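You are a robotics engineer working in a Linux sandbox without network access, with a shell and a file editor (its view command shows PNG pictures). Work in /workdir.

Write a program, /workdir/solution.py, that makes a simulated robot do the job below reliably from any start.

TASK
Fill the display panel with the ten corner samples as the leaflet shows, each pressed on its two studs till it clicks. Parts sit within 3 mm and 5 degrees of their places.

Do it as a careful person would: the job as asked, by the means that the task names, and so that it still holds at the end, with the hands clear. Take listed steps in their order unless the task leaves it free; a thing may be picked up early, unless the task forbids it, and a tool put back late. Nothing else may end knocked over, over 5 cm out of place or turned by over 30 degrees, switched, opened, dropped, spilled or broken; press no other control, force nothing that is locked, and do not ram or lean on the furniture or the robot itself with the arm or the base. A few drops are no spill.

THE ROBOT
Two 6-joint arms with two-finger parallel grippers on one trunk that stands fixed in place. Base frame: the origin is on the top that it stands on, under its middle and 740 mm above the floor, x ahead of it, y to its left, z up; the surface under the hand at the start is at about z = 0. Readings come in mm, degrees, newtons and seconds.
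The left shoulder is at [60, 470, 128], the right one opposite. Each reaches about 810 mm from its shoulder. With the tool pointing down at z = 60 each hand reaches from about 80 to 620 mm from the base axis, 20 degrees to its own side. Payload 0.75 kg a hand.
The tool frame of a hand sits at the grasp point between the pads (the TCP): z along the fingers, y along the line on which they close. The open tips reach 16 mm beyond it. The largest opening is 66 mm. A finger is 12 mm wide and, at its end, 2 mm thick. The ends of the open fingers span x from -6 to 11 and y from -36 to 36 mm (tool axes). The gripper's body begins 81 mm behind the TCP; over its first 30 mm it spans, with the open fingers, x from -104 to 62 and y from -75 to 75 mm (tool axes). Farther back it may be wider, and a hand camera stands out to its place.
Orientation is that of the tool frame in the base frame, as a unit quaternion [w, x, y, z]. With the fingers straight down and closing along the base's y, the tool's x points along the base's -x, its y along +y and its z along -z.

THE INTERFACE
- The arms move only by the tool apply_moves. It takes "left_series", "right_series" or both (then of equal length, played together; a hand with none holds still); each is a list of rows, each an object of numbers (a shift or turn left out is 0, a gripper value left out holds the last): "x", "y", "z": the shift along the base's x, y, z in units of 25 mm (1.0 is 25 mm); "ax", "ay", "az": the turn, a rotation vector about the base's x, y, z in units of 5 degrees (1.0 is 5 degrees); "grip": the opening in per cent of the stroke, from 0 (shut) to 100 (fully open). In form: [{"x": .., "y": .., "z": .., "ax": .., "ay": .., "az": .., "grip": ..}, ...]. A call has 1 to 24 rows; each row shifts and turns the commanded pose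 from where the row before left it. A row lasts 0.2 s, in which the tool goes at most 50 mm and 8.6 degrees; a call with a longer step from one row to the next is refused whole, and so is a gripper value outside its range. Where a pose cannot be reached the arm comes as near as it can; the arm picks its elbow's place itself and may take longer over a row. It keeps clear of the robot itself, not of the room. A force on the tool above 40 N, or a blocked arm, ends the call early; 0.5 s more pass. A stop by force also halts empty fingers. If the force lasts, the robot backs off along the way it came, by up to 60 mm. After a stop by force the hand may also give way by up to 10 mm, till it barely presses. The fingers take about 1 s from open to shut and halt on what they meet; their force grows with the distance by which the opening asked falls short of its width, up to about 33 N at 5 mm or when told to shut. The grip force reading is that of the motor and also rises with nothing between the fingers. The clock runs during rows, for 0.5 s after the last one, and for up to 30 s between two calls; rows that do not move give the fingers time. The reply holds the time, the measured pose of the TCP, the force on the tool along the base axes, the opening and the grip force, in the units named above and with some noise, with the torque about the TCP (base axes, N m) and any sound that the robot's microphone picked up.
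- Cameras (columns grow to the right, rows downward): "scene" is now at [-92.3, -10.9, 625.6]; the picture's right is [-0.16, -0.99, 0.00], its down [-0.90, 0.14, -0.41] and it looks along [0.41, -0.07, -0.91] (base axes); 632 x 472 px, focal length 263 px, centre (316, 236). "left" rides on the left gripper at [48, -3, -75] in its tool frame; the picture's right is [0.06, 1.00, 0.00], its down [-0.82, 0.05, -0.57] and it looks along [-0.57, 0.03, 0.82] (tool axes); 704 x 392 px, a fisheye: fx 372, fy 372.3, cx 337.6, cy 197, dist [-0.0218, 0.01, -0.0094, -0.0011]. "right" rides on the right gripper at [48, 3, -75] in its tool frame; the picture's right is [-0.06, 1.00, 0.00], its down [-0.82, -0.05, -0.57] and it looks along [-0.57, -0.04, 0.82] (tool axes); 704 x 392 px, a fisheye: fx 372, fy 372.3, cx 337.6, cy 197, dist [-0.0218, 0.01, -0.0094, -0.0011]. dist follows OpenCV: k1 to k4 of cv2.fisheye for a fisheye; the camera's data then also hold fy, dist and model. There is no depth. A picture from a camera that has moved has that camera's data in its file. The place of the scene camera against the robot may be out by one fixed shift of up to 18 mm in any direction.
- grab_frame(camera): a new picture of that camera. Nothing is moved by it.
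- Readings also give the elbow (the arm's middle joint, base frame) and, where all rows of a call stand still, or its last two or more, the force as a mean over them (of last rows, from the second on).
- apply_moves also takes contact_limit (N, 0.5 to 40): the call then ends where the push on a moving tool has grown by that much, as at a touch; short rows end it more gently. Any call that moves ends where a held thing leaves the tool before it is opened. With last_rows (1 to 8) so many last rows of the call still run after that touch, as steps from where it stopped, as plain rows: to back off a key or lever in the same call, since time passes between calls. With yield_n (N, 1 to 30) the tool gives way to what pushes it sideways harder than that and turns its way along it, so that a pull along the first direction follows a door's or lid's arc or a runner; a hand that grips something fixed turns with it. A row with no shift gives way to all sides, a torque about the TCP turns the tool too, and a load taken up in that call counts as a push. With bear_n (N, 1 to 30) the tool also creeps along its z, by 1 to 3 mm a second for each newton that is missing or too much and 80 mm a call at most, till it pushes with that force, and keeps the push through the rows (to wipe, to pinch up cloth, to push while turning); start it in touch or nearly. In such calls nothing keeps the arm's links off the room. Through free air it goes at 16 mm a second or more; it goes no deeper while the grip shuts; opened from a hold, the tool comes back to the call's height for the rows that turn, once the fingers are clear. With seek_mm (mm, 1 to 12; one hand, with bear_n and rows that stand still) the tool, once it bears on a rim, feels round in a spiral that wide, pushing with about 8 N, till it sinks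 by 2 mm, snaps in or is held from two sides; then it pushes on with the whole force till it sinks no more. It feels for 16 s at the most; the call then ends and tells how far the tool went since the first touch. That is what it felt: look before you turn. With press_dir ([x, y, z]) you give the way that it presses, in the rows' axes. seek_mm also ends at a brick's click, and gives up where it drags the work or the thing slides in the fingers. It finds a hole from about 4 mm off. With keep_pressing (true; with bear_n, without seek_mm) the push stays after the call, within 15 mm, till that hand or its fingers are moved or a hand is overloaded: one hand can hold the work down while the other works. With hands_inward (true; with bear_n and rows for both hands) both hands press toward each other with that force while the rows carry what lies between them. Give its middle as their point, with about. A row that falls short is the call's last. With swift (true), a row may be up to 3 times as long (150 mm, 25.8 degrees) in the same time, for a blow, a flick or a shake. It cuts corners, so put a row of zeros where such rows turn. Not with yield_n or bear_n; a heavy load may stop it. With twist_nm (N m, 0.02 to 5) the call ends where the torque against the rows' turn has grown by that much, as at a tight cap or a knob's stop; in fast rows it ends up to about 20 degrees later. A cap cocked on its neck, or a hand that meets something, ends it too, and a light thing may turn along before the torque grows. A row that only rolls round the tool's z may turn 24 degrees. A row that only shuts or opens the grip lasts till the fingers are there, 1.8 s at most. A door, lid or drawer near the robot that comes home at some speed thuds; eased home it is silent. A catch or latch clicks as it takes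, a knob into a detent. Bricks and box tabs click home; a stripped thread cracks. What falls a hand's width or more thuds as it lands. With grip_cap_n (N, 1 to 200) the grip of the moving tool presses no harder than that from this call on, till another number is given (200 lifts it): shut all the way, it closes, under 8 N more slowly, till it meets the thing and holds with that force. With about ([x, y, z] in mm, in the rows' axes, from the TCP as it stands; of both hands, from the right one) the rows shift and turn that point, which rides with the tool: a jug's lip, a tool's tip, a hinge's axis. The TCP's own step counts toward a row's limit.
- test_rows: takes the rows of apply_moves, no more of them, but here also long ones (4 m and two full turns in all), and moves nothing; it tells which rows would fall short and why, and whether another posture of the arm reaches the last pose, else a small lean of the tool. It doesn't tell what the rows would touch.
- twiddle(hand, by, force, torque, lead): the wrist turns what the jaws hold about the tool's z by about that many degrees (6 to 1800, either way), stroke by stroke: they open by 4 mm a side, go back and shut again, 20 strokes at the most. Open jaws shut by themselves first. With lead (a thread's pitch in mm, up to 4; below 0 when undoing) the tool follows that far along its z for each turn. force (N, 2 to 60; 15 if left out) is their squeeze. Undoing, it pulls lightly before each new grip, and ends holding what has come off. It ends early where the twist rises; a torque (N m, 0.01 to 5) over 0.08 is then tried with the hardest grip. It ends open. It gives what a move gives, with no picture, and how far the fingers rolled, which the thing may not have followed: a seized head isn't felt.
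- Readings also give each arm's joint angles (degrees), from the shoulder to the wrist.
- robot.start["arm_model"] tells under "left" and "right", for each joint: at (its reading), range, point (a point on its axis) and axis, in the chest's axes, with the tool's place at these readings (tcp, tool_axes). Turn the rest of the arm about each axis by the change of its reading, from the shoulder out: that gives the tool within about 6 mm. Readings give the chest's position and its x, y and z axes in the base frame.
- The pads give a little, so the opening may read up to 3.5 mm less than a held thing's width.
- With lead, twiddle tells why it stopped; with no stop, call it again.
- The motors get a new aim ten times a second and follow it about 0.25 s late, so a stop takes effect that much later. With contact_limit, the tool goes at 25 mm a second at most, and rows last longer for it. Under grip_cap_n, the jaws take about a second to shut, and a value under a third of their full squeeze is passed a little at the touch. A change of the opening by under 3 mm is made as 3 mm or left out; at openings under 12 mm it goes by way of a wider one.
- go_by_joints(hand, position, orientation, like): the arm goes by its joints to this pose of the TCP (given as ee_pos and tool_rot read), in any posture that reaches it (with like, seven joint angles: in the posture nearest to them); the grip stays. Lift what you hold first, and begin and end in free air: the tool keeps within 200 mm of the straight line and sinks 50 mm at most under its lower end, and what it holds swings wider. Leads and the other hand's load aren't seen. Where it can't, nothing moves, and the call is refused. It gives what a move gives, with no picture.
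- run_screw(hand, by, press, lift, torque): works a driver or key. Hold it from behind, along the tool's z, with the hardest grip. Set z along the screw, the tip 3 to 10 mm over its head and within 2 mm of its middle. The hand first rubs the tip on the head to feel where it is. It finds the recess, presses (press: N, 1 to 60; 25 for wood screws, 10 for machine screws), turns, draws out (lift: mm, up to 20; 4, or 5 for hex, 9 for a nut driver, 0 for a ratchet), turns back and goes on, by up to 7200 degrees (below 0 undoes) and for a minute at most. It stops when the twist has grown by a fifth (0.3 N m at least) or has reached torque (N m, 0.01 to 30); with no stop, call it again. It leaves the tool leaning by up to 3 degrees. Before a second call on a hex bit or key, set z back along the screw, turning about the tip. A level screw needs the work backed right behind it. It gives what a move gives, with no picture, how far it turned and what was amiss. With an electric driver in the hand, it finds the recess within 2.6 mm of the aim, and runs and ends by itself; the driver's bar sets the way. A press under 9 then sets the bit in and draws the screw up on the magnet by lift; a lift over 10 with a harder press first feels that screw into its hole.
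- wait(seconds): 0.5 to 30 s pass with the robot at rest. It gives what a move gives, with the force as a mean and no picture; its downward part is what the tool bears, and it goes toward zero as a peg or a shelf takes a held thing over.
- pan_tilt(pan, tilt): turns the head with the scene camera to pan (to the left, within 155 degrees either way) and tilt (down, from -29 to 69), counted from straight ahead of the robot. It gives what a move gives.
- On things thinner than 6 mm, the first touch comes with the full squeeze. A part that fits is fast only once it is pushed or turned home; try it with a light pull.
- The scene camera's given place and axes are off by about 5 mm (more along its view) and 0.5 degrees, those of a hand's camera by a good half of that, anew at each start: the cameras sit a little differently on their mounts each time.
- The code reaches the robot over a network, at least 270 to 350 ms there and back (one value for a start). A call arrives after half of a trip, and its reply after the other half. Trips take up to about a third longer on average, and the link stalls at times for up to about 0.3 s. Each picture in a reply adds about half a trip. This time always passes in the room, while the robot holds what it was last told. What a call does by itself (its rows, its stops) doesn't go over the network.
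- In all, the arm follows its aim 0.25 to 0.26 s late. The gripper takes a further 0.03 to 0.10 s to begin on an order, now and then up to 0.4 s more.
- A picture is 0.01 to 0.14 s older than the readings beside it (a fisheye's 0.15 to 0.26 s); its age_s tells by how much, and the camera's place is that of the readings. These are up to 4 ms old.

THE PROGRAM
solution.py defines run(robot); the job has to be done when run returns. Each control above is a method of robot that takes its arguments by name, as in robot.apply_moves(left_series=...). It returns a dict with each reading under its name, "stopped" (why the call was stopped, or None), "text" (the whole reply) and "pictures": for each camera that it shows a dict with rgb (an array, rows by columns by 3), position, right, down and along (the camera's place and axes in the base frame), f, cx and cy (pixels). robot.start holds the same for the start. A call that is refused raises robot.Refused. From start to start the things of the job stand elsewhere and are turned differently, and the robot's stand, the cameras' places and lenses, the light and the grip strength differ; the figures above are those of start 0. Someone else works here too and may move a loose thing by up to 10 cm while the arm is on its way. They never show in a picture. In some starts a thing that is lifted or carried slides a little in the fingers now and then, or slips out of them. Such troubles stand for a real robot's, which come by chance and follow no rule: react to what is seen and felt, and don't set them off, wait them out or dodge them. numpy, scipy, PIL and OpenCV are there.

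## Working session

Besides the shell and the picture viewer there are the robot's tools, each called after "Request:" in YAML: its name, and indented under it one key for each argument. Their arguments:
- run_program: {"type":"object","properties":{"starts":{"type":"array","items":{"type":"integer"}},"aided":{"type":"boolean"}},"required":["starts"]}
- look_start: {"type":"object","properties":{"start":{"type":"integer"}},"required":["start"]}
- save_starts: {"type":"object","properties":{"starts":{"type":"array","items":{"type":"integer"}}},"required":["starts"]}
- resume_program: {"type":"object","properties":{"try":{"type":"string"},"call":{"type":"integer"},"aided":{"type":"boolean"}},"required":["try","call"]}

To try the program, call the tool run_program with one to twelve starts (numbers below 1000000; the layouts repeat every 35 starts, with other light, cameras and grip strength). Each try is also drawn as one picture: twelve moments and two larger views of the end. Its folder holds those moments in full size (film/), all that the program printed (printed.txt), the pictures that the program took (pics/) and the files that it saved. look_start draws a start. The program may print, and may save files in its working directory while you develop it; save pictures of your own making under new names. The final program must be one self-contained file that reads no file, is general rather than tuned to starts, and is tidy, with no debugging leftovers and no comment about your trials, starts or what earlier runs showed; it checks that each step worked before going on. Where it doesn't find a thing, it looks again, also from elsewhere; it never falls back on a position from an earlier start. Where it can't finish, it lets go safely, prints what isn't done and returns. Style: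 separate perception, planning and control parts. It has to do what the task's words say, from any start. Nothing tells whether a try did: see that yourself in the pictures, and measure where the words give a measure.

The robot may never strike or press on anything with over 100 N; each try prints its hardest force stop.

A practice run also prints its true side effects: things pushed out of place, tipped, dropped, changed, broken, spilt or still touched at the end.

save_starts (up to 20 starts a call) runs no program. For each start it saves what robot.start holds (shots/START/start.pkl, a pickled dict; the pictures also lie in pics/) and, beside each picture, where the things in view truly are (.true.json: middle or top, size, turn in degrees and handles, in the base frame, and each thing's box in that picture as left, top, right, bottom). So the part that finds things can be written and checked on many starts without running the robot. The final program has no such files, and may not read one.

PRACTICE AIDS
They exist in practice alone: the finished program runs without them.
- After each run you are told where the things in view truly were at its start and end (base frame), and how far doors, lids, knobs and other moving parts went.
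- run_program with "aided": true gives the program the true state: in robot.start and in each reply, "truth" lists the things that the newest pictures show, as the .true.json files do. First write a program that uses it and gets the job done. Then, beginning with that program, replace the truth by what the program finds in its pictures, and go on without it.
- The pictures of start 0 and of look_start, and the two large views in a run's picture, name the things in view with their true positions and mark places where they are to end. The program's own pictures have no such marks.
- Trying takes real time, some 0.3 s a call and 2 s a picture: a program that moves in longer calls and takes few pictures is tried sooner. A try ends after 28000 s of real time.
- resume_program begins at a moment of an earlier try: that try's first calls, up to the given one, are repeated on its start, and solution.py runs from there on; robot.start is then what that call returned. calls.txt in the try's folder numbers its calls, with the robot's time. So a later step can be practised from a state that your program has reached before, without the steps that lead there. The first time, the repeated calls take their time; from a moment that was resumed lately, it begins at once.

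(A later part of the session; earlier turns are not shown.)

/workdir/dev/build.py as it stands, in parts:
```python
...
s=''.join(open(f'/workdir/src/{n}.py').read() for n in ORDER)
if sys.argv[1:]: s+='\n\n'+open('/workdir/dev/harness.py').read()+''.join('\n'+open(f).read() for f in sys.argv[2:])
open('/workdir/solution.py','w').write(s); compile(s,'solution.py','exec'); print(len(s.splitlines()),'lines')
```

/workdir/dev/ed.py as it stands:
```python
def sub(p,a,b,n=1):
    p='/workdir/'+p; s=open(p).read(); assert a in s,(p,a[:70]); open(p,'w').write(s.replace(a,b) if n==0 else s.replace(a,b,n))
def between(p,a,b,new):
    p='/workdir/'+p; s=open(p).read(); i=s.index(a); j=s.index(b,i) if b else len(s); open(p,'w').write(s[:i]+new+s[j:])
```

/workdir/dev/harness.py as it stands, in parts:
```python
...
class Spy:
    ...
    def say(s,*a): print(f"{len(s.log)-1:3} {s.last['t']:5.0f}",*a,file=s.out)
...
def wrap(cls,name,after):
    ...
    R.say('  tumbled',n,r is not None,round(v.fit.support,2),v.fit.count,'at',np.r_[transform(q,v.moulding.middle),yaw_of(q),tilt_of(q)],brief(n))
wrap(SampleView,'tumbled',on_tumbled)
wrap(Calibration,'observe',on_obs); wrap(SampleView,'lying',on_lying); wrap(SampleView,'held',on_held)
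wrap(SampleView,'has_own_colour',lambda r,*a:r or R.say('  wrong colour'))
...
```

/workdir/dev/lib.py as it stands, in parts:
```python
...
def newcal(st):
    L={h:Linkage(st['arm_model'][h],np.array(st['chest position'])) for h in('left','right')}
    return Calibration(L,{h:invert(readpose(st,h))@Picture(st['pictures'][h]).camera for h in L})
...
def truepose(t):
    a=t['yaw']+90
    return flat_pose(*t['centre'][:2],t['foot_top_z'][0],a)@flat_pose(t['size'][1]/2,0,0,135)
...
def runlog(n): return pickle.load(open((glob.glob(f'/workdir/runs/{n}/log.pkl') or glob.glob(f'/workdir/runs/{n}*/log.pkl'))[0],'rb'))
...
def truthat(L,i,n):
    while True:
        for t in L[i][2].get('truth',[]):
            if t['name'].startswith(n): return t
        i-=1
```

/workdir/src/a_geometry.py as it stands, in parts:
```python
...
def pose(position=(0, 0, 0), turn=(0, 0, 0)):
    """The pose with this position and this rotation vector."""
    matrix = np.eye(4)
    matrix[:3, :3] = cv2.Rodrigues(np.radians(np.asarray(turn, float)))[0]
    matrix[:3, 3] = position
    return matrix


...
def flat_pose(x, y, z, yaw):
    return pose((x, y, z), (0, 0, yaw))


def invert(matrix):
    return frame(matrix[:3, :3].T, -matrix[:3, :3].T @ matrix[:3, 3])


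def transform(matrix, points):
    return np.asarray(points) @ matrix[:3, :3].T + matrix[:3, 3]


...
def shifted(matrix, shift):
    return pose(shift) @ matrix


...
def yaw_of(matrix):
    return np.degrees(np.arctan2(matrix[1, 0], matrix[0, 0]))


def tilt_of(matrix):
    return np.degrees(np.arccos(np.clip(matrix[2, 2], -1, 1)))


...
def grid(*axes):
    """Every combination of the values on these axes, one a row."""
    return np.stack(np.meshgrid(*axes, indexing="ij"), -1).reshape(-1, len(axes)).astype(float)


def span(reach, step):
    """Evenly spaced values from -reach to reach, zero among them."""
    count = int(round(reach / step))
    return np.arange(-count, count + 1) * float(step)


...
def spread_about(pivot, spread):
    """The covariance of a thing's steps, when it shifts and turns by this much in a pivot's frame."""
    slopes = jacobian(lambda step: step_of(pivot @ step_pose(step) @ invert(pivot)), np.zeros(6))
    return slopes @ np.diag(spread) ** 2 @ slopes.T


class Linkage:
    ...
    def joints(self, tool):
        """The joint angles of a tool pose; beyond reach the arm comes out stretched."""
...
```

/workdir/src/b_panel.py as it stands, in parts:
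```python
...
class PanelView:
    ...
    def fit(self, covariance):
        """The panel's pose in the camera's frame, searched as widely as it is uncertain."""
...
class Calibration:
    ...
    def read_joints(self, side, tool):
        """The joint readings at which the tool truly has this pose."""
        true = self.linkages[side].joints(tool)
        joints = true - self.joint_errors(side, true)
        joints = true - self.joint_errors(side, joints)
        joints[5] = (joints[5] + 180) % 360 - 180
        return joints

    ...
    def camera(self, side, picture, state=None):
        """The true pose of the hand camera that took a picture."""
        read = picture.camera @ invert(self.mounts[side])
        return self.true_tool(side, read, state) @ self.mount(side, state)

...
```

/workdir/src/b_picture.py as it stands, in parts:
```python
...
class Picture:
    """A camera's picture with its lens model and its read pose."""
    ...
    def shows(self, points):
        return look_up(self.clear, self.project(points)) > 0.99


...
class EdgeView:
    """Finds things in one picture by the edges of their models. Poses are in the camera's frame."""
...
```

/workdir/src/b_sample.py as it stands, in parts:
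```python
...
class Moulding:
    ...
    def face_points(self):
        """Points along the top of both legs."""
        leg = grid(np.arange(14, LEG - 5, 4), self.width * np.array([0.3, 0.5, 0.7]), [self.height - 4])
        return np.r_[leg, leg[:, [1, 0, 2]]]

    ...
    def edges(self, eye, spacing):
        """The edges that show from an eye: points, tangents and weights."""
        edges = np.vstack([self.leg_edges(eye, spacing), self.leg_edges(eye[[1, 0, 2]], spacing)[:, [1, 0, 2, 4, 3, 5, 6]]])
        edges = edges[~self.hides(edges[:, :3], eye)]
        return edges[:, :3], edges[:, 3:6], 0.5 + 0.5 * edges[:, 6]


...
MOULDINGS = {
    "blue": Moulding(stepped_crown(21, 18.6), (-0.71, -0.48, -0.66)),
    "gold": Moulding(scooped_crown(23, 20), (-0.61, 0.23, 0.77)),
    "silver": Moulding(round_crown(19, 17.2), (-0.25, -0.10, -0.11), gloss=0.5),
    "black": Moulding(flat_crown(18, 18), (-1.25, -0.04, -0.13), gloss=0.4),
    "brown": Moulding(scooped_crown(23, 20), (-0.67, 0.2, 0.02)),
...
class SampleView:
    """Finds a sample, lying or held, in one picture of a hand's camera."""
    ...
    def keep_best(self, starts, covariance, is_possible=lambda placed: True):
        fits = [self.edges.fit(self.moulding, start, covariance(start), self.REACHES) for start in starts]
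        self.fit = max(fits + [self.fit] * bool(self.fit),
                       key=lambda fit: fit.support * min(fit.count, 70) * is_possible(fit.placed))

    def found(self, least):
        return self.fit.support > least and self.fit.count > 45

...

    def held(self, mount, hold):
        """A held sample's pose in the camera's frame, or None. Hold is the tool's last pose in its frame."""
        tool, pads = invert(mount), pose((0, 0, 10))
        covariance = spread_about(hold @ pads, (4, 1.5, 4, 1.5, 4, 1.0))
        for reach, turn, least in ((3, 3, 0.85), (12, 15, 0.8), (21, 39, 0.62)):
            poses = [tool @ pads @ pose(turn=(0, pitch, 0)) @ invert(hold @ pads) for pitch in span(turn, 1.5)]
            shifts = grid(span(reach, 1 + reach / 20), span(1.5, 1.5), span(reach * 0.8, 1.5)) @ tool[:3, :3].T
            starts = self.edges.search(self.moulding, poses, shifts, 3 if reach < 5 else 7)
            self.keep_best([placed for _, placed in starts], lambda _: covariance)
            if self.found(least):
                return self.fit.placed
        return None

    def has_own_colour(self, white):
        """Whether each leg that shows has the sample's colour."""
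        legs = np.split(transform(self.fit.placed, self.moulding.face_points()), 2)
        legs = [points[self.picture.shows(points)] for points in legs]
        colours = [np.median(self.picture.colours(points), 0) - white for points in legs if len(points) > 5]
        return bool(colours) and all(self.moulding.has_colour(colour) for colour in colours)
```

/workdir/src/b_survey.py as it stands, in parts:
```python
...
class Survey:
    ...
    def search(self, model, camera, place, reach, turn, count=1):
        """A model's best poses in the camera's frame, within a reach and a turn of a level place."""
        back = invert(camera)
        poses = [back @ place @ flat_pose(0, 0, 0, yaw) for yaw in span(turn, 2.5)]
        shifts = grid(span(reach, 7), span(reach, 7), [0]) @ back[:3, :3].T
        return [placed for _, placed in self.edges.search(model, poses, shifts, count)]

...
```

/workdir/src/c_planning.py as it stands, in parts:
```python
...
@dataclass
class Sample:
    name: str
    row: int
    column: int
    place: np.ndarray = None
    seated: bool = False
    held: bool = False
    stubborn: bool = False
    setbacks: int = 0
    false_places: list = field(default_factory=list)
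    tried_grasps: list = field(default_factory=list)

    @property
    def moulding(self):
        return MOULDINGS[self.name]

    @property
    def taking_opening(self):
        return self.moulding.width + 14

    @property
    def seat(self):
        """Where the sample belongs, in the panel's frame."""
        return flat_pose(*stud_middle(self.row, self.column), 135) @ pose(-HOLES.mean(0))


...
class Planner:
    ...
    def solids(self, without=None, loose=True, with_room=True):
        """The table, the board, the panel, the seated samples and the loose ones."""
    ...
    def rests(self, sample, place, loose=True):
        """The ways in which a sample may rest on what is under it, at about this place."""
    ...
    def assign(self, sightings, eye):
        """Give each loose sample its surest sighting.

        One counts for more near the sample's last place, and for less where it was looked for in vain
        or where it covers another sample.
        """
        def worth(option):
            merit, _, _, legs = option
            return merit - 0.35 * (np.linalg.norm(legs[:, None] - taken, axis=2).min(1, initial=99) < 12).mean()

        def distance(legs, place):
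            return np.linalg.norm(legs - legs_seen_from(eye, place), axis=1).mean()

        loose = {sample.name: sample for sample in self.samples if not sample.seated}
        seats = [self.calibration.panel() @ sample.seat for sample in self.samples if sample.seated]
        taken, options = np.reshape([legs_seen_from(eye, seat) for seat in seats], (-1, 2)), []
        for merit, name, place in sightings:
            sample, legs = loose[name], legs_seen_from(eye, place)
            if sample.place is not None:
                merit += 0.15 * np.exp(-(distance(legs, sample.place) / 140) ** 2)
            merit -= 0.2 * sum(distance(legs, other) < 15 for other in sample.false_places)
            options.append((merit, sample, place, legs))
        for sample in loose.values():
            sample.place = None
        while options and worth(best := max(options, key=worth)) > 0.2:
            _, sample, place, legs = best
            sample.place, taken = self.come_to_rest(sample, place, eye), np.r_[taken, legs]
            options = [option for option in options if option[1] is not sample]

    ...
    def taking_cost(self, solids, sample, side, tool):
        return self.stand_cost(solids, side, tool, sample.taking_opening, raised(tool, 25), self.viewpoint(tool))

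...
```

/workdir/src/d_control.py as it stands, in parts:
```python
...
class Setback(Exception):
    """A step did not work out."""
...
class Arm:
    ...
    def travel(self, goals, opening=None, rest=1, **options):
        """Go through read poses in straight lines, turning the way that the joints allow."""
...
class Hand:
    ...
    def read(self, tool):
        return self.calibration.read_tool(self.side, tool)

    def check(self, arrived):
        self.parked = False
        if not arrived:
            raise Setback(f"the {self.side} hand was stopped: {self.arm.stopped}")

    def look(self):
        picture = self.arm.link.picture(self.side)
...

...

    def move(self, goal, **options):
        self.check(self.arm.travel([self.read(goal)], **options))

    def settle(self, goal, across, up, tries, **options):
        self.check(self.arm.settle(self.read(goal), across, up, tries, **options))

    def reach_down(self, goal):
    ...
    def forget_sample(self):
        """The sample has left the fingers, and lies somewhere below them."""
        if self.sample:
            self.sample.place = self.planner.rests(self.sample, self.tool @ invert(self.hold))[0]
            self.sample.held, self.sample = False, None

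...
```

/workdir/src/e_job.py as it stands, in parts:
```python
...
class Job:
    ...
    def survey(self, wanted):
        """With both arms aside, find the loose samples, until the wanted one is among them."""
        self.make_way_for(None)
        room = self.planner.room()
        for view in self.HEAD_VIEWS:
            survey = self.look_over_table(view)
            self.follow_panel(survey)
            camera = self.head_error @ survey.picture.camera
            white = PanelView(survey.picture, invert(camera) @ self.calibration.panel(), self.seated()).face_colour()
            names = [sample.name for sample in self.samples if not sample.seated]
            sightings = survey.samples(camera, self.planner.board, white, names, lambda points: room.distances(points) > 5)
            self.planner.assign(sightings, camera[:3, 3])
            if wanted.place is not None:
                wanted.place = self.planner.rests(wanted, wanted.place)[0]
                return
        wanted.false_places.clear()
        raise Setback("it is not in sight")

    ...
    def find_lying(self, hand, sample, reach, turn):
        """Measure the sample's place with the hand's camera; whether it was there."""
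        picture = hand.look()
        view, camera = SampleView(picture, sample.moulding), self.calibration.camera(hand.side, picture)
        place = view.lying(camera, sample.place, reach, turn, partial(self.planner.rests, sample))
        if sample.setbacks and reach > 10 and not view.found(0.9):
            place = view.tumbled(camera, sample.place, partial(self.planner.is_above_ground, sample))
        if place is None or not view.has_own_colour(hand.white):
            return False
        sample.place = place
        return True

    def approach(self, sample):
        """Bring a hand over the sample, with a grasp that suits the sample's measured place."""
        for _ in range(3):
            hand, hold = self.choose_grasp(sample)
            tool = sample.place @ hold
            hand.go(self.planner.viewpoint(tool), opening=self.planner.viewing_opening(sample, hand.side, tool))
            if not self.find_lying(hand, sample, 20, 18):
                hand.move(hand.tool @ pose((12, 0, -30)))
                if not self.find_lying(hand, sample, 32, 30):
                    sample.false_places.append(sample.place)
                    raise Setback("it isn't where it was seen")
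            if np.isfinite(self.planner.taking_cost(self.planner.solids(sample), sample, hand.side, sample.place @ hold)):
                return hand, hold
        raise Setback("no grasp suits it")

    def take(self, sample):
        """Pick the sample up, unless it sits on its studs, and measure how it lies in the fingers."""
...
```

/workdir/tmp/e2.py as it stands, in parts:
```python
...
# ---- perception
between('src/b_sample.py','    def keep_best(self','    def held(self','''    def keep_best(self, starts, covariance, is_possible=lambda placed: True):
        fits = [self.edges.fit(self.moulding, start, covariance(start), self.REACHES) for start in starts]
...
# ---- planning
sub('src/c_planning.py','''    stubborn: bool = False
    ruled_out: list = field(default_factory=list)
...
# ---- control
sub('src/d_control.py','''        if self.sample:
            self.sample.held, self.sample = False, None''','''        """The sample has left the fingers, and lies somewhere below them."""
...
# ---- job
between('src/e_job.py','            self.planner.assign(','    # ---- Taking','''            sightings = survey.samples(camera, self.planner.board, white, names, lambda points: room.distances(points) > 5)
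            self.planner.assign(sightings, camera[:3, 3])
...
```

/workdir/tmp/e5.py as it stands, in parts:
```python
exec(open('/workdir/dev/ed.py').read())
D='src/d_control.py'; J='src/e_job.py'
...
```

```bash
cd /workdir && cp -r src keep/src_028 && cat dev/ed.py && cat > tmp/t_wrap.py <<'E'
exec(open('/workdir/dev/lib.py').read())
L=runlog('028_start15'); c=newcal(L[0][2]); print(c.linkages['right'].limits)
for i in range(43,50):
    r=L[i][2]
    if 'right_joint angles' in r: print(i,r['right_joint angles'])
E
python tmp/t_wrap.py; cat tmp/mkly.py; cat tmp/t_tum.py | head -40
```

```text
def sub(p,a,b,n=1):
    p='/workdir/'+p; s=open(p).read(); assert a in s,(p,a[:70]); open(p,'w').write(s.replace(a,b) if n==0 else s.replace(a,b,n))
def between(p,a,b,new):
    p='/workdir/'+p; s=open(p).read(); i=s.index(a); j=s.index(b,i) if b else len(s); open(p,'w').write(s[:i]+new+s[j:])
[[-175.  175.]
 [-104.   70.]
 [   2.  178.]
 [-175.  175.]
 [-105.  126.]
 [-175.  175.]]
43 [37.7, 3.8, 0.0, 114.8, -8.2, 35.7, -161.9]
45 [38.7, 6.2, 0.0, 119.7, -13.5, 28.9, -164.9]
47 [35.8, 8.0, 0.0, 120.2, -2.7, 26.3, 15.4]
48 [32.8, 9.2, 0.0, 121.6, 5.2, 23.4, 174.3]
49 [32.8, 9.2, 0.0, 121.3, 5.2, 23.5, 174.4]
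# collect hand pictures of lying samples with their state and truth
exec(open('/workdir/dev/lib.py').read())
f=sys.argv[1]; out=pickle.load(open(f,'rb')) if os.path.exists(f) else {}
for pat in sys.argv[2:]:
  for d in sorted(glob.glob(f'runs/{pat}_start*')):
    try: L=pickle.load(open(d+'/log.pkl','rb'))
    except Exception: continue
    for i,(n,k,r) in enumerate(L):
        if k.get('kind')=='lying':
            t=truthat(L,i,k['name']); g=transform(k['guess'],(24,24,9)); dist=np.hypot(*(g-t['centre'])[:2])
            odd=(t['tilt']>15 or t['centre'][2]>21) and not(abs(t['yaw']+90)<3 and t['tilt']<2 and t['centre'][2]<37)
            if odd and dist<60:
                k=dict(k,clear=np.packbits(k['clear'])); out[f'{d[5:]}:{i}']=([('start',{},{a:b for a,b in L[0][2].items() if a!='pictures'}|{'pictures':{h:dict(p,rgb=p['rgb'][:8,:8]) for h,p in L[0][2]['pictures'].items()}}),(n,k,r)],t)
pickle.dump(out,open(f,'wb')); print(len(out),list(out))
exec(open('/workdir/dev/lib.py').read())
D=pickle.load(open('tmp/tum.pkl','rb')); ims=[]
def tumbled(v,camera,guess,plausible):
    back,m=invert(camera),v.moulding; cov=spread_about(pose(m.middle),(5,5,5,8,8,5)); fits=[]; log=[]
    place=flat_pose(*transform(guess,m.middle)[:2],36,yaw_of(guess))@pose(-m.middle)
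    for view,step,reach,tilt,turn,count in STAGES(v):
        turns=[t for t in grid(span(tilt,4*step),span(tilt,4*step),span(turn,2*step)) if np.hypot(*t[:2])<1.2*tilt]
        poses=[back@place@pose(m.middle)@pose(turn=(0,0,t[2]))@pose(turn=(*t[:2],0))@pose(-m.middle) for t in turns]
        ray=unit(transform(place,m.middle)-camera[:3,3]); ray/=abs(ray[2])
        g=grid(span(reach[0],step),span(reach[0],step),span(reach[1],2.3*step))
        shifts=(g*(1,1,0)+g[:,2:]*ray)@back[:3,:3].T
        for s,p in view.search(m,poses,shifts,count):
            f=v.edges.fit(m,p,cov,(8,5,3,2.5,2) if step>2 else (5,3,2.5,2))
            if plausible(camera@f.placed): fits.append(f)
        f=max(fits,key=lambda f:f.support*min(f.count,70)); place=camera@f.placed; log.append(f.support)
    return f,log
def STAGES(v): return [(EdgeView(v.picture,spacing=2.5,shrink=3,blur=4.5),3,(33,21),24,18,14),(v.edges,1.25,(7.5,9),15,7.5,8),(v.edges,1,(5,7),8,4,6)]
keys=[k for k in D if not k.startswith('027_start15:1')]
for key in keys[int(sys.argv[1])::2]:
    L,t=D[key]; n,k,r=L[1]; side=list(r['pictures'])[0]; p=Picture(r['pictures'][side]); p.clear=np.unpackbits(k['clear'])[:p.clear.size].reshape(p.clear.shape).astype(np.float32)
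    m=MOULDINGS[k['name']]; v=SampleView(p,m); t0=time.time(); c,S,P=restore(L,1)
    for x in S.values():
        if not x.seated: x.place=None
    G=P.solids(with_room=False)
    def plausible(q):
        s=transform(q,m.sole()); return (s[:,2]-G.heights(s)>-6).mean()>.9
    f,log=tumbled(v,k['camera'],k['guess'],plausible); q=k['camera']@f.placed
    err=transform(flat_pose(357,-65 if 'start15' in key else -15,25,0)@invert(c.panel())@q,(24.2,24.2,m.height/2))-t['centre']
    print(key,k['name'],f'{time.time()-t0:.1f}s',np.round(log,2),f.count,err.round(0),round(tilt_of(q)),t['tilt'],v.__setattr__('fit',f) or '')
    if k['name']=='silver': save(f'b{sys.argv[1]}.png',overlay(p,m,f.placed,3))
```

```bash
cd /workdir && cat > tmp/e3.py <<'E'
exec(open('/workdir/dev/ed.py').read())
sub('src/d_control.py','''    def move(self, goal, **options):
        self.check(self.arm.travel([self.read(goal)], **options))

    def settle(self, goal, across, up, tries, **options):
        self.check(self.arm.settle(self.read(goal), across, up, tries, **options))
''','''    def is_near(self, goal):
        """Whether a short move leads to a pose, without the wrist having to unwind."""
        return abs(self.calibration.read_joints(self.side, goal)[5] - self.arm.joints[5]) < 90

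    def read_near(self, goal):
        if not self.is_near(goal):
            raise Setback(f"the {self.side} wrist is at its stop")
        return self.read(goal)

    def move(self, goal, **options):
        self.check(self.arm.travel([self.read_near(goal)], **options))

    def settle(self, goal, across, up, tries, **options):
        self.check(self.arm.settle(self.read_near(goal), across, up, tries, **options))
''')
sub('src/b_sample.py','''    def held(self, mount, hold):''','''    def anywhere(self, camera, guess, white):
        """Roughly where the sample lies in a wide circle round a guess, turned any way; or None."""
        back, moulding, starts = invert(camera), self.moulding, []
        middle = transform(guess, moulding.middle)
        poses = [back @ flat_pose(*middle, yaw) @ pose(-moulding.middle) for yaw in range(0, 360, 6)]
        for tile in grid(span(70, 70), span(70, 70), [0]):
            shifts = (tile + grid(span(36, 3), span(36, 3), [0])) @ back[:3, :3].T
            starts += self.coarse_edges().search(moulding, poses, shifts, 4)
        for _, start in sorted(starts, key=lambda pair: -pair[0])[:20]:
            self.fit = self.edges.fit(moulding, start, spread_about(pose(moulding.middle), (5, 5, 8, 8, 8, 5)), (9, 6, 4, 2))
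            if self.found(0.55) and self.has_own_colour(white):
                return camera @ self.fit.placed
        return None

    def held(self, mount, hold):''')
sub('src/b_sample.py','self.coarse_edges().search','coarse.search')
sub('src/b_sample.py','''        middle = transform(guess, moulding.middle)
        poses = [back @ flat_pose(*middle, yaw)''','''        middle, coarse = transform(guess, moulding.middle), EdgeView(self.picture, spacing=2.5, shrink=3, blur=4.5)
        poses = [back @ flat_pose(*middle, yaw)''')
E
python tmp/e3.py && cat > tmp/t_any.py <<'E'
exec(open('/workdir/dev/lib.py').read())
rng=np.random.default_rng(0)
for a in sys.argv[1:]:
    run,*only=a.split(':'); L=runlog(run)
    for i,(n,k,r) in enumerate(L):
        if k.get('kind')!='lying' or only and str(i) not in only: continue
        side=list(r['pictures'])[0]; t=truthat(L,i,k['name']); cam=k['camera']
        if cam[2,3]<135 or abs(t['yaw']+90)<3 and 33<t['centre'][2]<37 and not only: continue
        p=Picture(r['pictures'][side]); p.clear=k['clear'].astype(np.float32); m=MOULDINGS[k['name']]
        g=shifted(k['guess'],(0,0,0) if only else (*rng.uniform(-60,60,2),0)); white=k['snap']['hands'][side][2]
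        t0=time.time(); v=SampleView(p,m); q=v.anywhere(cam,g,white); dt=time.time()-t0
        vis=p.shows(transform(invert(cam)@truepose(t),m.face_points())).mean()
        if q is None: print(run,i,k['name'],'None vis',round(vis,2),'tilt',t['tilt'],f'{dt:.1f}s'); continue
        e=transform(q,(24.2,24.2,9))-t['centre']; ey=(yaw_of(q)-t['yaw']-225+180)%360-180
        print(run,i,k['name'],'ok' if np.abs(e).max()<15 and abs(ey)<12 else 'WRONG',e.round(),round(ey),round(v.fit.support,2),v.fit.count,'vis',round(vis,2),'tilt',t['tilt'],f'{dt:.1f}s')
E
export OMP_NUM_THREADS=1; (timeout 550 python tmp/t_any.py 028_start34:25:27:97:100:102:108:110:115:122:124:129:131:136:149 028_start31 > tmp/o1.txt &  timeout 550 python tmp/t_any.py 028_start3 028_start15 > tmp/o2.txt; wait); cat tmp/o1.txt tmp/o2.txt
```

```text
028_start34 25 blue ok [-2. -0. -1.] -1 0.86 200 vis 0.6 tilt 0 3.0s
028_start34 27 blue ok [-3. -1.  0.] -1 0.79 216 vis 0.62 tilt 0 2.9s
028_start34 97 silver WRONG [-28.  25.  11.] -89 0.66 48 vis 1.0 tilt 0 1.8s
028_start34 100 silver ok [-2.  1.  1.] -1 0.78 149 vis 0.71 tilt 0 1.9s
028_start34 102 silver ok [-1.  1.  2.] -1 0.78 136 vis 0.91 tilt 0 1.8s
028_start34 108 silver WRONG [-67. -46.   7.] 171 0.59 70 vis 0.88 tilt 0 1.8s
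028_start34 110 silver ok [ 1.  2. 12.] 0 0.63 90 vis 0.98 tilt 0 1.9s
028_start34 115 silver WRONG [158. 177.  26.] -39 0.58 88 vis 0.03 tilt 0 2.0s
028_start34 122 silver ok [-2.  1. -0.] 0 0.86 113 vis 0.77 tilt 0 1.9s
028_start34 124 silver ok [-2.  1. -1.] 0 0.95 136 vis 0.84 tilt 0 1.8s
028_start34 129 silver WRONG [-18. -26.   2.] 92 0.8 52 vis 0.99 tilt 0 1.9s
028_start34 131 silver ok [-2. -1. -1.] 0 0.88 112 vis 0.99 tilt 0 1.9s
028_start34 136 silver None vis 0.0 tilt 0 1.9s
028_start34 149 silver WRONG [-172.  352.   -0.] -147 0.67 62 vis 0.0 tilt 0 1.9s
028_start31 28 blue ok [ 4. -4. -1.] -1 0.94 321 vis 1.0 tilt 0 3.1s
028_start31 45 blue ok [ 7. -7.  1.] -5 0.62 180 vis 0.88 tilt 26 3.1s
028_start31 47 blue ok [ 6. -9.  1.] -5 0.57 127 vis 0.63 tilt 26 3.4s
028_start31 70 gold ok [12. -6. -1.] -1 0.94 250 vis 0.92 tilt 0 2.8s
028_start31 85 gold ok [  9. -12. -12.] 8 0.55 164 vis 0.74 tilt 24 2.6s
028_start31 88 gold WRONG [ 4. -0.  4.] 14 0.68 220 vis 1.0 tilt 24 3.1s
028_start31 91 gold WRONG [ 96. -99.  -0.] 165 0.55 72 vis 0.69 tilt 24 3.2s
028_start31 122 silver ok [ 2. -6. -2.] -1 0.97 148 vis 1.0 tilt 0 1.7s
028_start31 136 silver ok [ 4. -6. -2.] -1 0.96 149 vis 1.0 tilt 0 1.8s
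028_start31 178 black ok [11. -8. -1.] -2 0.74 128 vis 0.98 tilt 0 2.2s
028_start31 206 brown ok [10. -6.  1.] 0 0.99 182 vis 1.0 tilt 0 2.5s
028_start31 208 brown ok [10. -5.  0.] 0 1.0 218 vis 1.0 tilt 0 2.6s
028_start31 238 red ok [ 4. -6. -3.] 0 0.96 149 vis 1.0 tilt 0 1.8s
028_start31 266 pink ok [14. -6. -2.] 0 0.84 122 vis 1.0 tilt 0 2.3s
028_start31 268 pink ok [12. -4. -1.] -1 0.66 84 vis 1.0 tilt 0 2.0s
028_start31 291 white ok [11. -4.  1.] 0 0.77 243 vis 1.0 tilt 0 3.2s
028_start31 306 white ok [11. -4.  1.] 0 0.82 260 vis 1.0 tilt 0 3.4s
028_start31 336 orange ok [ 5. -7. -1.] -1 0.99 152 vis 1.0 tilt 0 1.8s
028_start31 358 green ok [ 7. -3.  2.] -3 0.57 137 vis 1.0 tilt 0 2.5s
028_start3 25 blue ok [14.  2. -1.] 1 1.0 318 vis 0.86 tilt 0 2.8s
028_start3 42 blue ok [14.  6. -4.] -2 0.73 253 vis 0.83 tilt 19 2.8s
028_start3 68 gold ok [ 6.  4. -2.] 1 0.94 223 vis 0.96 tilt 0 1.9s
028_start3 82 gold ok [ 8.  3. -1.] 1 0.98 258 vis 0.87 tilt 2 2.8s
028_start3 84 gold ok [ 7.  4. -1.] 1 0.99 167 vis 0.62 tilt 2 2.2s
028_start3 104 silver ok [13.  1. -3.] 1 0.79 121 vis 1.0 tilt 9 1.8s
028_start3 118 silver ok [ 5.  3. -3.] -4 0.66 61 vis 0.49 tilt 27 1.9s
028_start3 121 silver None vis 1.0 tilt 27 2.2s
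028_start3 124 silver WRONG [123.  43.   4.] -26 0.77 54 vis 0.73 tilt 27 2.0s
028_start3 162 black ok [ 5.  4. -1.] 1 0.86 179 vis 1.0 tilt 0 2.0s
028_start3 188 brown ok [ 6.  2. -3.] 0 0.71 136 vis 1.0 tilt 0 2.3s
028_start3 202 brown ok [ 4.  2. -1.] 1 0.96 172 vis 0.98 tilt 0 2.3s
028_start3 231 red ok [ 9.  3. -1.] 1 1.0 151 vis 0.94 tilt 0 1.6s
028_start3 263 pink ok [ 4.  3. -1.] 0 0.97 144 vis 1.0 tilt 0 2.1s
028_start3 279 pink None vis 1.0 tilt 8 1.7s
028_start3 281 pink ok [ 5.  2. -4.] 0 0.73 108 vis 1.0 tilt 8 2.0s
028_start3 304 white ok [ 5.  5. -1.] 1 0.72 227 vis 1.0 tilt 0 3.1s
028_start3 320 white None vis 1.0 tilt 13 3.4s
028_start3 350 orange ok [10.  6. -1.] 0 0.99 153 vis 1.0 tilt 0 1.8s
028_start3 364 orange WRONG [ 18. -35.  -4.] -179 0.83 86 vis 1.0 tilt 12 1.8s
028_start3 389 green ok [10.  2. -0.] 1 0.97 205 vis 1.0 tilt 0 2.1s
028_start3 391 green ok [10.  2.  1.] 1 1.0 233 vis 1.0 tilt 0 2.3s
028_start15 25 blue WRONG [-40. -14.  -2.] 180 0.63 149 vis 1.0 tilt 14 3.4s
028_start15 44 blue ok [-2. -4.  0.] 0 0.59 170 vis 0.93 tilt 16 3.1s
028_start15 46 blue ok [ 5. -1.  1.] -4 0.58 157 vis 1.0 tilt 16 3.2s
028_start15 60 blue ok [-2. -5. -1.] -2 0.87 249 vis 1.0 tilt 17 3.1s
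028_start15 88 blue ok [-1. -3. -1.] 0 0.77 198 vis 0.97 tilt 0 3.2s
028_start15 92 gold ok [ 2. -5. -0.] 0 0.83 176 vis 0.72 tilt 0 3.0s
028_start15 106 gold ok [ 0. -4. -1.] 0 0.84 196 vis 0.9 tilt 7 2.7s
028_start15 136 gold ok [ 1. -3. -1.] 0 0.94 182 vis 0.69 tilt 0 3.1s
028_start15 140 silver ok [-1. -4. -0.] 0 0.9 126 vis 1.0 tilt 9 1.8s
028_start15 154 silver ok [-2. -1. -6.] 2 0.57 62 vis 1.0 tilt 7 1.8s
028_start15 156 silver ok [ 1. -4. -1.] 3 0.62 90 vis 1.0 tilt 7 1.7s
028_start15 178 silver ok [ 2. -6.  3.] 0 0.9 94 vis 1.0 tilt 0 1.9s
028_start15 182 black ok [-0. -3.  1.] 0 0.94 175 vis 0.91 tilt 0 2.4s
028_start15 206 black WRONG [127.  85. -12.] -140 0.57 75 vis 0.63 tilt 0 2.5s
028_start15 211 brown ok [ 0. -0.  1.] 0 0.99 183 vis 1.0 tilt 0 2.2s
028_start15 237 brown ok [ 2. -3. -0.] 0 0.96 210 vis 1.0 tilt 0 2.2s
028_start15 240 red ok [-2. -4. -2.] 0 0.99 134 vis 0.89 tilt 0 2.0s
028_start15 264 red ok [-0. -4.  2.] 0 0.94 61 vis 0.63 tilt 0 2.0s
028_start15 271 pink ok [3. 1. 1.] -1 0.95 181 vis 0.92 tilt 0 1.9s
028_start15 327 pink ok [-0. -2. -2.] 0 0.91 63 vis 0.6 tilt 0 2.3s
028_start15 332 white ok [ 1. -2.  1.] 0 0.82 259 vis 1.0 tilt 0 3.0s
028_start15 352 white WRONG [ 3. 41.  1.] -179 0.65 114 vis 1.0 tilt 0 3.0s
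028_start15 357 orange ok [ 0. -4.  0.] -1 0.99 150 vis 1.0 tilt 0 1.9s
028_start15 382 orange ok [ 1. -2.  1.] 0 0.96 115 vis 1.0 tilt 0 2.0s
028_start15 385 green ok [ 0. -2.  0.] 0 0.95 197 vis 1.0 tilt 0 2.8s
028_start15 399 green ok [ 1. -0. -2.] 0 0.77 164 vis 1.0 tilt 0 2.6s
028_start15 402 green ok [ 1. -0. -1.] 2 0.56 118 vis 1.0 tilt 0 2.9s
028_start15 423 green ok [ 2. -3.  3.] 0 0.8 183 vis 1.0 tilt 0 2.4s
```

```bash
cd /workdir && cat > tmp/e4.py <<'E'
exec(open('/workdir/dev/ed.py').read())
between('src/b_sample.py','    def anywhere(','    def held(','''    def anywhere(self, camera, guess, white):
        """Roughly where the sample lies in a wide circle round a guess, turned any way; or None."""
        back, moulding, starts, fits = invert(camera), self.moulding, [], []
        coarse = EdgeView(self.picture, spacing=2.5, shrink=3, blur=4.5)
        covariance = spread_about(pose(moulding.middle), (5, 5, 8, 8, 8, 5))
        middle = transform(guess, moulding.middle) * (1, 1, 0)
        poses = [back @ flat_pose(*middle, yaw) @ pose(-moulding.middle) for yaw in range(0, 360, 6)]
        for tile in grid(span(70, 70), span(70, 70), (17, 33)):
            shifts = (tile + grid(span(36, 3), span(36, 3), [0])) @ back[:3, :3].T
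            starts += coarse.search(moulding, poses, shifts, 4)
        for _, start in sorted(starts, key=lambda pair: -pair[0])[:40]:
            self.fit = self.edges.fit(moulding, start, covariance, (9, 6, 4, 2))
            if self.found(0.5) and self.has_own_colour(white):
                fits.append(self.fit)
        self.fit = max(fits, key=lambda fit: fit.support * fit.count, default=None)
        return self.fit and camera @ self.fit.placed

''')
E
python tmp/e4.py; export OMP_NUM_THREADS=1; (timeout 570 python tmp/t_any.py 028_start34:25:27:97:100:102:108:110:115:122:124:129:131:136:149 028_start31 > tmp/o1.txt &  timeout 570 python tmp/t_any.py 028_start3 028_start15 > tmp/o2.txt; wait); grep -c " ok " tmp/o1.txt tmp/o2.txt; grep -v " ok " tmp/o1.txt tmp/o2.txt
```

```text
tmp/o1.txt:23
tmp/o2.txt:39
tmp/o1.txt:028_start34 115 silver WRONG [162. 180.  20.] -38 0.52 78 vis 0.03 tilt 0 4.1s
tmp/o1.txt:028_start34 129 silver WRONG [-45.  19.   1.] 178 0.56 79 vis 0.99 tilt 0 4.4s
tmp/o1.txt:028_start34 136 silver WRONG [-58. 432.  17.] 66 0.58 80 vis 0.0 tilt 0 3.8s
tmp/o1.txt:028_start34 149 silver WRONG [-137.  406.    2.] -16 0.73 66 vis 0.0 tilt 0 4.1s
tmp/o1.txt:028_start31 47 blue WRONG [  0.  -7. -17.] 0 0.58 131 vis 0.63 tilt 26 7.1s
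tmp/o1.txt:028_start31 85 gold WRONG [  9. -16. -16.] 15 0.59 187 vis 0.74 tilt 24 5.4s
tmp/o1.txt:028_start31 88 gold WRONG [ -7. -31. -18.] 10 0.66 225 vis 1.0 tilt 24 6.3s
tmp/o1.txt:028_start31 91 gold WRONG [ 14. -15. -16.] 15 0.61 157 vis 0.69 tilt 24 7.0s
tmp/o1.txt:028_start31 266 pink WRONG [13. -2. 16.] -1 0.65 108 vis 1.0 tilt 0 4.5s
tmp/o1.txt:028_start31 268 pink WRONG [-10. -37.   1.] 179 0.88 114 vis 1.0 tilt 0 3.7s
tmp/o2.txt:028_start3 84 gold WRONG [-20.  53.   1.] 91 0.91 99 vis 0.62 tilt 2 4.7s
tmp/o2.txt:028_start3 121 silver WRONG [ 11.   1. -17.] 0 0.58 86 vis 1.0 tilt 27 4.2s
tmp/o2.txt:028_start3 124 silver WRONG [144.  48. -18.] -28 0.83 64 vis 0.73 tilt 27 4.2s
tmp/o2.txt:028_start3 320 white None vis 1.0 tilt 13 7.3s
tmp/o2.txt:028_start3 364 orange WRONG [ 23. -36.   5.] 179 0.74 64 vis 1.0 tilt 12 3.8s
tmp/o2.txt:028_start15 44 blue WRONG [ -1.  -4. -15.] -3 0.64 199 vis 0.93 tilt 16 7.5s
tmp/o2.txt:028_start15 106 gold WRONG [ 10. -15. -18.] 0 0.64 157 vis 0.9 tilt 7 5.6s
tmp/o2.txt:028_start15 206 black WRONG [127.  84. -12.] -140 0.6 79 vis 0.63 tilt 0 4.4s
tmp/o2.txt:028_start15 352 white WRONG [-15.  44. -16.] 180 0.73 175 vis 1.0 tilt 0 6.2s
tmp/o2.txt:028_start15 399 green WRONG [ -1.   2. -15.] 0 0.75 177 vis 1.0 tilt 0 5.3s
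tmp/o2.txt:028_start15 402 green WRONG [-14. -19. -18.] -90 0.67 105 vis 1.0 tilt 0 5.6s
```

```bash
cd /workdir && cat > tmp/t_sup.py <<'E'
exec(open('/workdir/dev/lib.py').read())
rows=[]
for d in sorted(glob.glob('runs/02[678]_start*')):
    L=pickle.load(open(d+'/log.pkl','rb'))
    for i,(n,k,r) in enumerate(L):
        if k.get('kind')!='lying': continue
        side=list(r['pictures'])[0]; t=truthat(L,i,k['name']); cam=k['camera']; m=MOULDINGS[k['name']]
        p=Picture(r['pictures'][side]); p.clear=k['clear'].astype(np.float32); q=cam@k['placed']
        v=SampleView(p,m); v.keep_best([k['placed']],lambda _:np.eye(6)*.01); f=v.fit
        e=transform(q,(24.2,24.2,9))-t['centre']; ey=(yaw_of(q)-t['yaw']-225+180)%360-180
        ok=np.abs(e).max()<18 and abs(ey)<10; seat=abs(t['yaw']+90)<4 and t['tilt']<2 and 33<t['centre'][2]<37
        legs=[f.agreed[s].mean() if s.sum()>8 else np.nan for s in (f.points[:,0]>f.points[:,1],f.points[:,0]<f.points[:,1])]
        try: col=v.has_own_colour(k['snap']['hands'][side][2])
        except Exception: col=None
        rows.append((d[5:],i,k['name'],ok,seat,f.support,f.count,min(legs),col,t['tilt'],len(f.agreed)))
pickle.dump(rows,open('tmp/sup.pkl','wb'))
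E
OMP_NUM_THREADS=1 timeout 570 python tmp/t_sup.py; python - <<'E'
import pickle,numpy as np
R=pickle.load(open('/workdir/tmp/sup.pkl','rb')); print(len(R))
ok=[r for r in R if r[3] and not r[4]]; bad=[r for r in R if not r[3]]
print('ok',len(ok),np.percentile([r[5] for r in ok],[0,1,2,5,10,50]).round(2),np.nanpercentile([r[7] for r in ok],[0,1,2,5,10,50]).round(2),np.percentile([r[6] for r in ok],[0,1,2,5,10,50]))
for r in ok:
    if r[5]<.7 or not r[8] or r[6]<85: print('  ok',r[:3],round(r[5],2),r[6],round(r[7],2),r[8:])
for r in bad:
    if r[5]>.55 and r[8] and '026_start3' not in r[0]: print(' bad',r[:3],round(r[5],2),r[6],round(r[7],2),r[8:])
E
```

```text
713
ok 443 [0.51 0.53 0.55 0.59 0.73 0.93] [0.32 0.39 0.41 0.49 0.6  0.9 ] [ 17.    88.26 101.88 114.   124.2  187.  ]
  ok ('026_start25', 27, 'blue') 0.7 238 0.47 (True, 0, 341)
  ok ('026_start27', 122, 'black') 0.68 122 0.65 (True, 0, 179)
  ok ('026_start31', 27, 'blue') 0.64 166 0.56 (True, 0, 259)
  ok ('026_start32', 133, 'blue') 0.52 17 0.52 (False, 0, 33)
  ok ('026_start33', 226, 'pink') 0.58 74 0.55 (True, 0, 128)
  ok ('026_start34', 27, 'blue') 0.51 144 0.41 (False, 0, 283)
  ok ('026_start34', 80, 'blue') 0.59 155 0.6 (True, 0, 263)
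  ok ('027_start15', 87, 'gold') 0.59 196 0.52 (True, 3, 333)
  ok ('027_start15', 94, 'gold') 0.6 194 0.46 (True, 3, 326)
  ok ('027_start15', 96, 'gold') 0.6 190 0.51 (True, 3, 318)
  ok ('027_start15', 101, 'gold') 0.57 189 0.45 (True, 3, 331)
  ok ('027_start15', 108, 'gold') 0.58 183 0.47 (True, 3, 318)
  ok ('027_start15', 110, 'gold') 0.65 221 0.59 (True, 3, 342)
  ok ('027_start15', 115, 'gold') 0.53 161 0.51 (True, 3, 301)
  ok ('027_start15', 122, 'gold') 0.58 187 0.49 (True, 3, 324)
  ok ('027_start15', 129, 'gold') 0.58 187 0.47 (True, 3, 325)
  ok ('027_start15', 131, 'gold') 0.63 212 0.57 (True, 3, 338)
  ok ('027_start15', 136, 'gold') 0.53 180 0.49 (True, 3, 337)
  ok ('027_start15', 138, 'gold') 0.54 170 0.48 (True, 3, 316)
  ok ('027_start15', 143, 'gold') 0.53 169 0.52 (True, 3, 321)
  ok ('027_start31', 43, 'blue') 0.53 167 0.34 (True, 2, 313)
  ok ('027_start31', 45, 'blue') 0.6 189 0.47 (True, 2, 314)
  ok ('027_start31', 50, 'blue') 0.57 153 0.41 (True, 2, 269)
  ok ('027_start31', 52, 'blue') 0.58 180 0.41 (True, 2, 310)
  ok ('027_start31', 81, 'blue') 0.55 149 0.34 (True, 2, 269)
  ok ('027_start31', 83, 'blue') 0.66 193 0.41 (True, 2, 291)
  ok ('027_start31', 88, 'blue') 0.53 146 0.32 (True, 2, 275)
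  ok ('027_start31', 90, 'blue') 0.59 168 0.45 (True, 2, 285)
  ok ('027_start31', 97, 'blue') 0.57 186 0.42 (True, 2, 329)
  ok ('027_start31', 102, 'blue') 0.58 161 0.4 (True, 2, 277)
  ok ('027_start31', 104, 'blue') 0.65 187 0.39 (True, 2, 287)
  ok ('027_start31', 111, 'blue') 0.55 161 0.35 (True, 2, 293)
  ok ('027_start32', 130, 'brown') 0.69 181 0.5 (True, 0, 263)
  ok ('027_start8', 103, 'silver') 0.66 87 0.57 (True, 27, 132)
  ok ('028_start3', 304, 'white') 0.7 220 0.51 (True, 0, 316)
  ok ('028_start3', 318, 'white') 0.56 151 0.44 (True, 13, 268)
  ok ('028_start3', 320, 'white') 0.64 183 0.56 (True, 13, 286)
  ok ('028_start31', 180, 'black') 0.74 71 0.65 (True, 0, 96)
  ok ('028_start32', 155, 'brown') 0.63 149 0.48 (True, 0, 237)
  ok ('028_start32', 158, 'brown') 0.68 199 0.47 (True, 0, 292)
  ok ('028_start8', 96, 'silver') 0.92 77 0.79 (True, 18, 84)
 bad ('027_start15', 103, 'gold') 0.56 168 0.54 (True, 3, 301)
 bad ('027_start15', 117, 'gold') 0.59 164 0.52 (True, 3, 276)
 bad ('027_start3', 126, 'silver') 0.73 59 0.64 (True, 25, 81)
 bad ('027_start3', 143, 'silver') 0.63 69 0.63 (True, 25, 110)
 bad ('027_start31', 57, 'blue') 0.64 216 0.49 (True, 2, 339)
 bad ('027_start31', 59, 'blue') 0.59 139 0.58 (True, 2, 235)
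 bad ('027_start31', 69, 'blue') 0.63 220 0.51 (True, 2, 348)
 bad ('027_start31', 71, 'blue') 0.63 131 0.56 (True, 2, 207)
 bad ('027_start31', 95, 'blue') 0.61 206 0.43 (True, 2, 337)
 bad ('027_start31', 109, 'blue') 0.62 210 0.47 (True, 2, 339)
 bad ('027_start8', 111, 'silver') 0.73 109 0.65 (True, 27, 150)
 bad ('028_start34', 97, 'silver') 0.72 58 0.81 (True, 0, 80)
 bad ('028_start34', 110, 'silver') 0.58 82 0.52 (True, 0, 141)
 bad ('028_start34', 124, 'silver') 0.57 86 0.46 (True, 0, 152)
 bad ('028_start34', 136, 'silver') 0.65 77 0.62 (True, 0, 118)
 bad ('028_start34', 140, 'silver') 0.56 74 0.49 (True, 0, 131)
 bad ('028_start34', 144, 'silver') 0.67 79 0.65 (True, 0, 118)
 bad ('028_start34', 149, 'silver') 0.71 80 0.68 (True, 0, 113)
 bad ('028_start34', 153, 'silver') 0.62 57 0.55 (True, 0, 92)
 bad ('028_start34', 155, 'silver') 0.6 56 0.54 (True, 0, 94)
 bad ('028_start34', 162, 'silver') 0.6 67 0.57 (True, 0, 111)
 bad ('028_start34', 167, 'silver') 0.72 83 0.71 (True, 0, 116)
 bad ('028_start34', 203, 'silver') 0.69 90 0.54 (True, 0, 131)
```

```bash
cd /workdir && cat > tmp/e5.py <<'E'
exec(open('/workdir/dev/ed.py').read())
sub('src/c_planning.py','''class Sample:
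    name: str
    row: int
    column: int
    place: np.ndarray = None
''','''class Sample:
    """What is known of a sample. Its place is the best guess; the sure place is where a hand last saw or left it."""
    name: str
    row: int
    column: int
    place: np.ndarray = None
    sure_place: np.ndarray = None
''')
sub('src/c_planning.py','''            if sample.place is not None:
                merit += 0.15 * np.exp(-(distance(legs, sample.place) / 140) ** 2)
''','''            last = sample.place if sample.sure_place is None else sample.sure_place
            if last is not None:
                merit += 0.15 * np.exp(-(distance(legs, last) / 140) ** 2)
''')
sub('src/d_control.py','''            self.sample.place = self.planner.rests(self.sample, self.tool @ invert(self.hold))[0]
''','''            self.sample.place = self.sample.sure_place = self.planner.rests(self.sample, self.tool @ invert(self.hold))[0]
''')
sub('src/e_job.py','''        sample.place = place
        return True
''','''        sample.place = place
        if view.found(0.8):
            sample.sure_place = place
        return True

    def search_round(self, hand, sample):
        """Look round with the hand's camera for a sample that isn't at its place."""
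        sample.false_places.append(sample.place)
        picture = hand.look()
        place = SampleView(picture, sample.moulding).anywhere(self.calibration.camera(hand.side, picture), sample.place, hand.white)
        if place is None:
            raise Setback("it isn't where it was seen")
        sample.place = self.planner.rests(sample, place)[0]
''')
between('src/e_job.py','''                if not self.find_lying(hand, sample, 32, 30):''','''        raise Setback("no grasp suits it")''','''                if not self.find_lying(hand, sample, 32, 30):
                    self.search_round(hand, sample)
                    continue
            tool = sample.place @ hold
            if hand.is_near(tool) and np.isfinite(self.planner.taking_cost(self.planner.solids(sample), sample, hand.side, tool)):
                return hand, hold
        sample.false_places.append(sample.place)
''')
sub('src/e_job.py','''        """With both arms aside, find the loose samples, until the wanted one is among them."""''',
'''        """With both arms aside, find the loose samples, until the wanted one is among them.

        The head's camera may miss a sample or mistake it, so every other search begins at its last sure place.
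        """''')
sub('src/e_job.py','''            if wanted.place is not None:
                wanted.place''','''            if wanted.sure_place is not None and wanted.setbacks % 2 == 0:
                wanted.place = wanted.sure_place
                return
            if wanted.place is not None:
                wanted.place''')
sub('dev/harness.py',"wrap(SampleView,'tumbled',on_tumbled)","wrap(SampleView,'tumbled',on_tumbled)\nwrap(SampleView,'anywhere',lambda r,v,*a:R.say('  anywhere',r is not None and (round(v.fit.support,2),v.fit.count,np.r_[transform(r,v.moulding.middle),yaw_of(r),tilt_of(r)])))")
E
python tmp/e5.py && python dev/build.py dev dev/drop.py && sed -n '/def approach/,/def take/p' src/e_job.py
```

```text
2112 lines
    def approach(self, sample):
        """Bring a hand over the sample, with a grasp that suits the sample's measured place."""
        for _ in range(3):
            hand, hold = self.choose_grasp(sample)
            tool = sample.place @ hold
            hand.go(self.planner.viewpoint(tool), opening=self.planner.viewing_opening(sample, hand.side, tool))
            if not self.find_lying(hand, sample, 20, 18):
                hand.move(hand.tool @ pose((12, 0, -30)))
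                if not self.find_lying(hand, sample, 32, 30):
                    self.search_round(hand, sample)
                    continue
            tool = sample.place @ hold
            if hand.is_near(tool) and np.isfinite(self.planner.taking_cost(self.planner.solids(sample), sample, hand.side, tool)):
                return hand, hold
        sample.false_places.append(sample.place)
        raise Setback("no grasp suits it")

    def take(self, sample):
```

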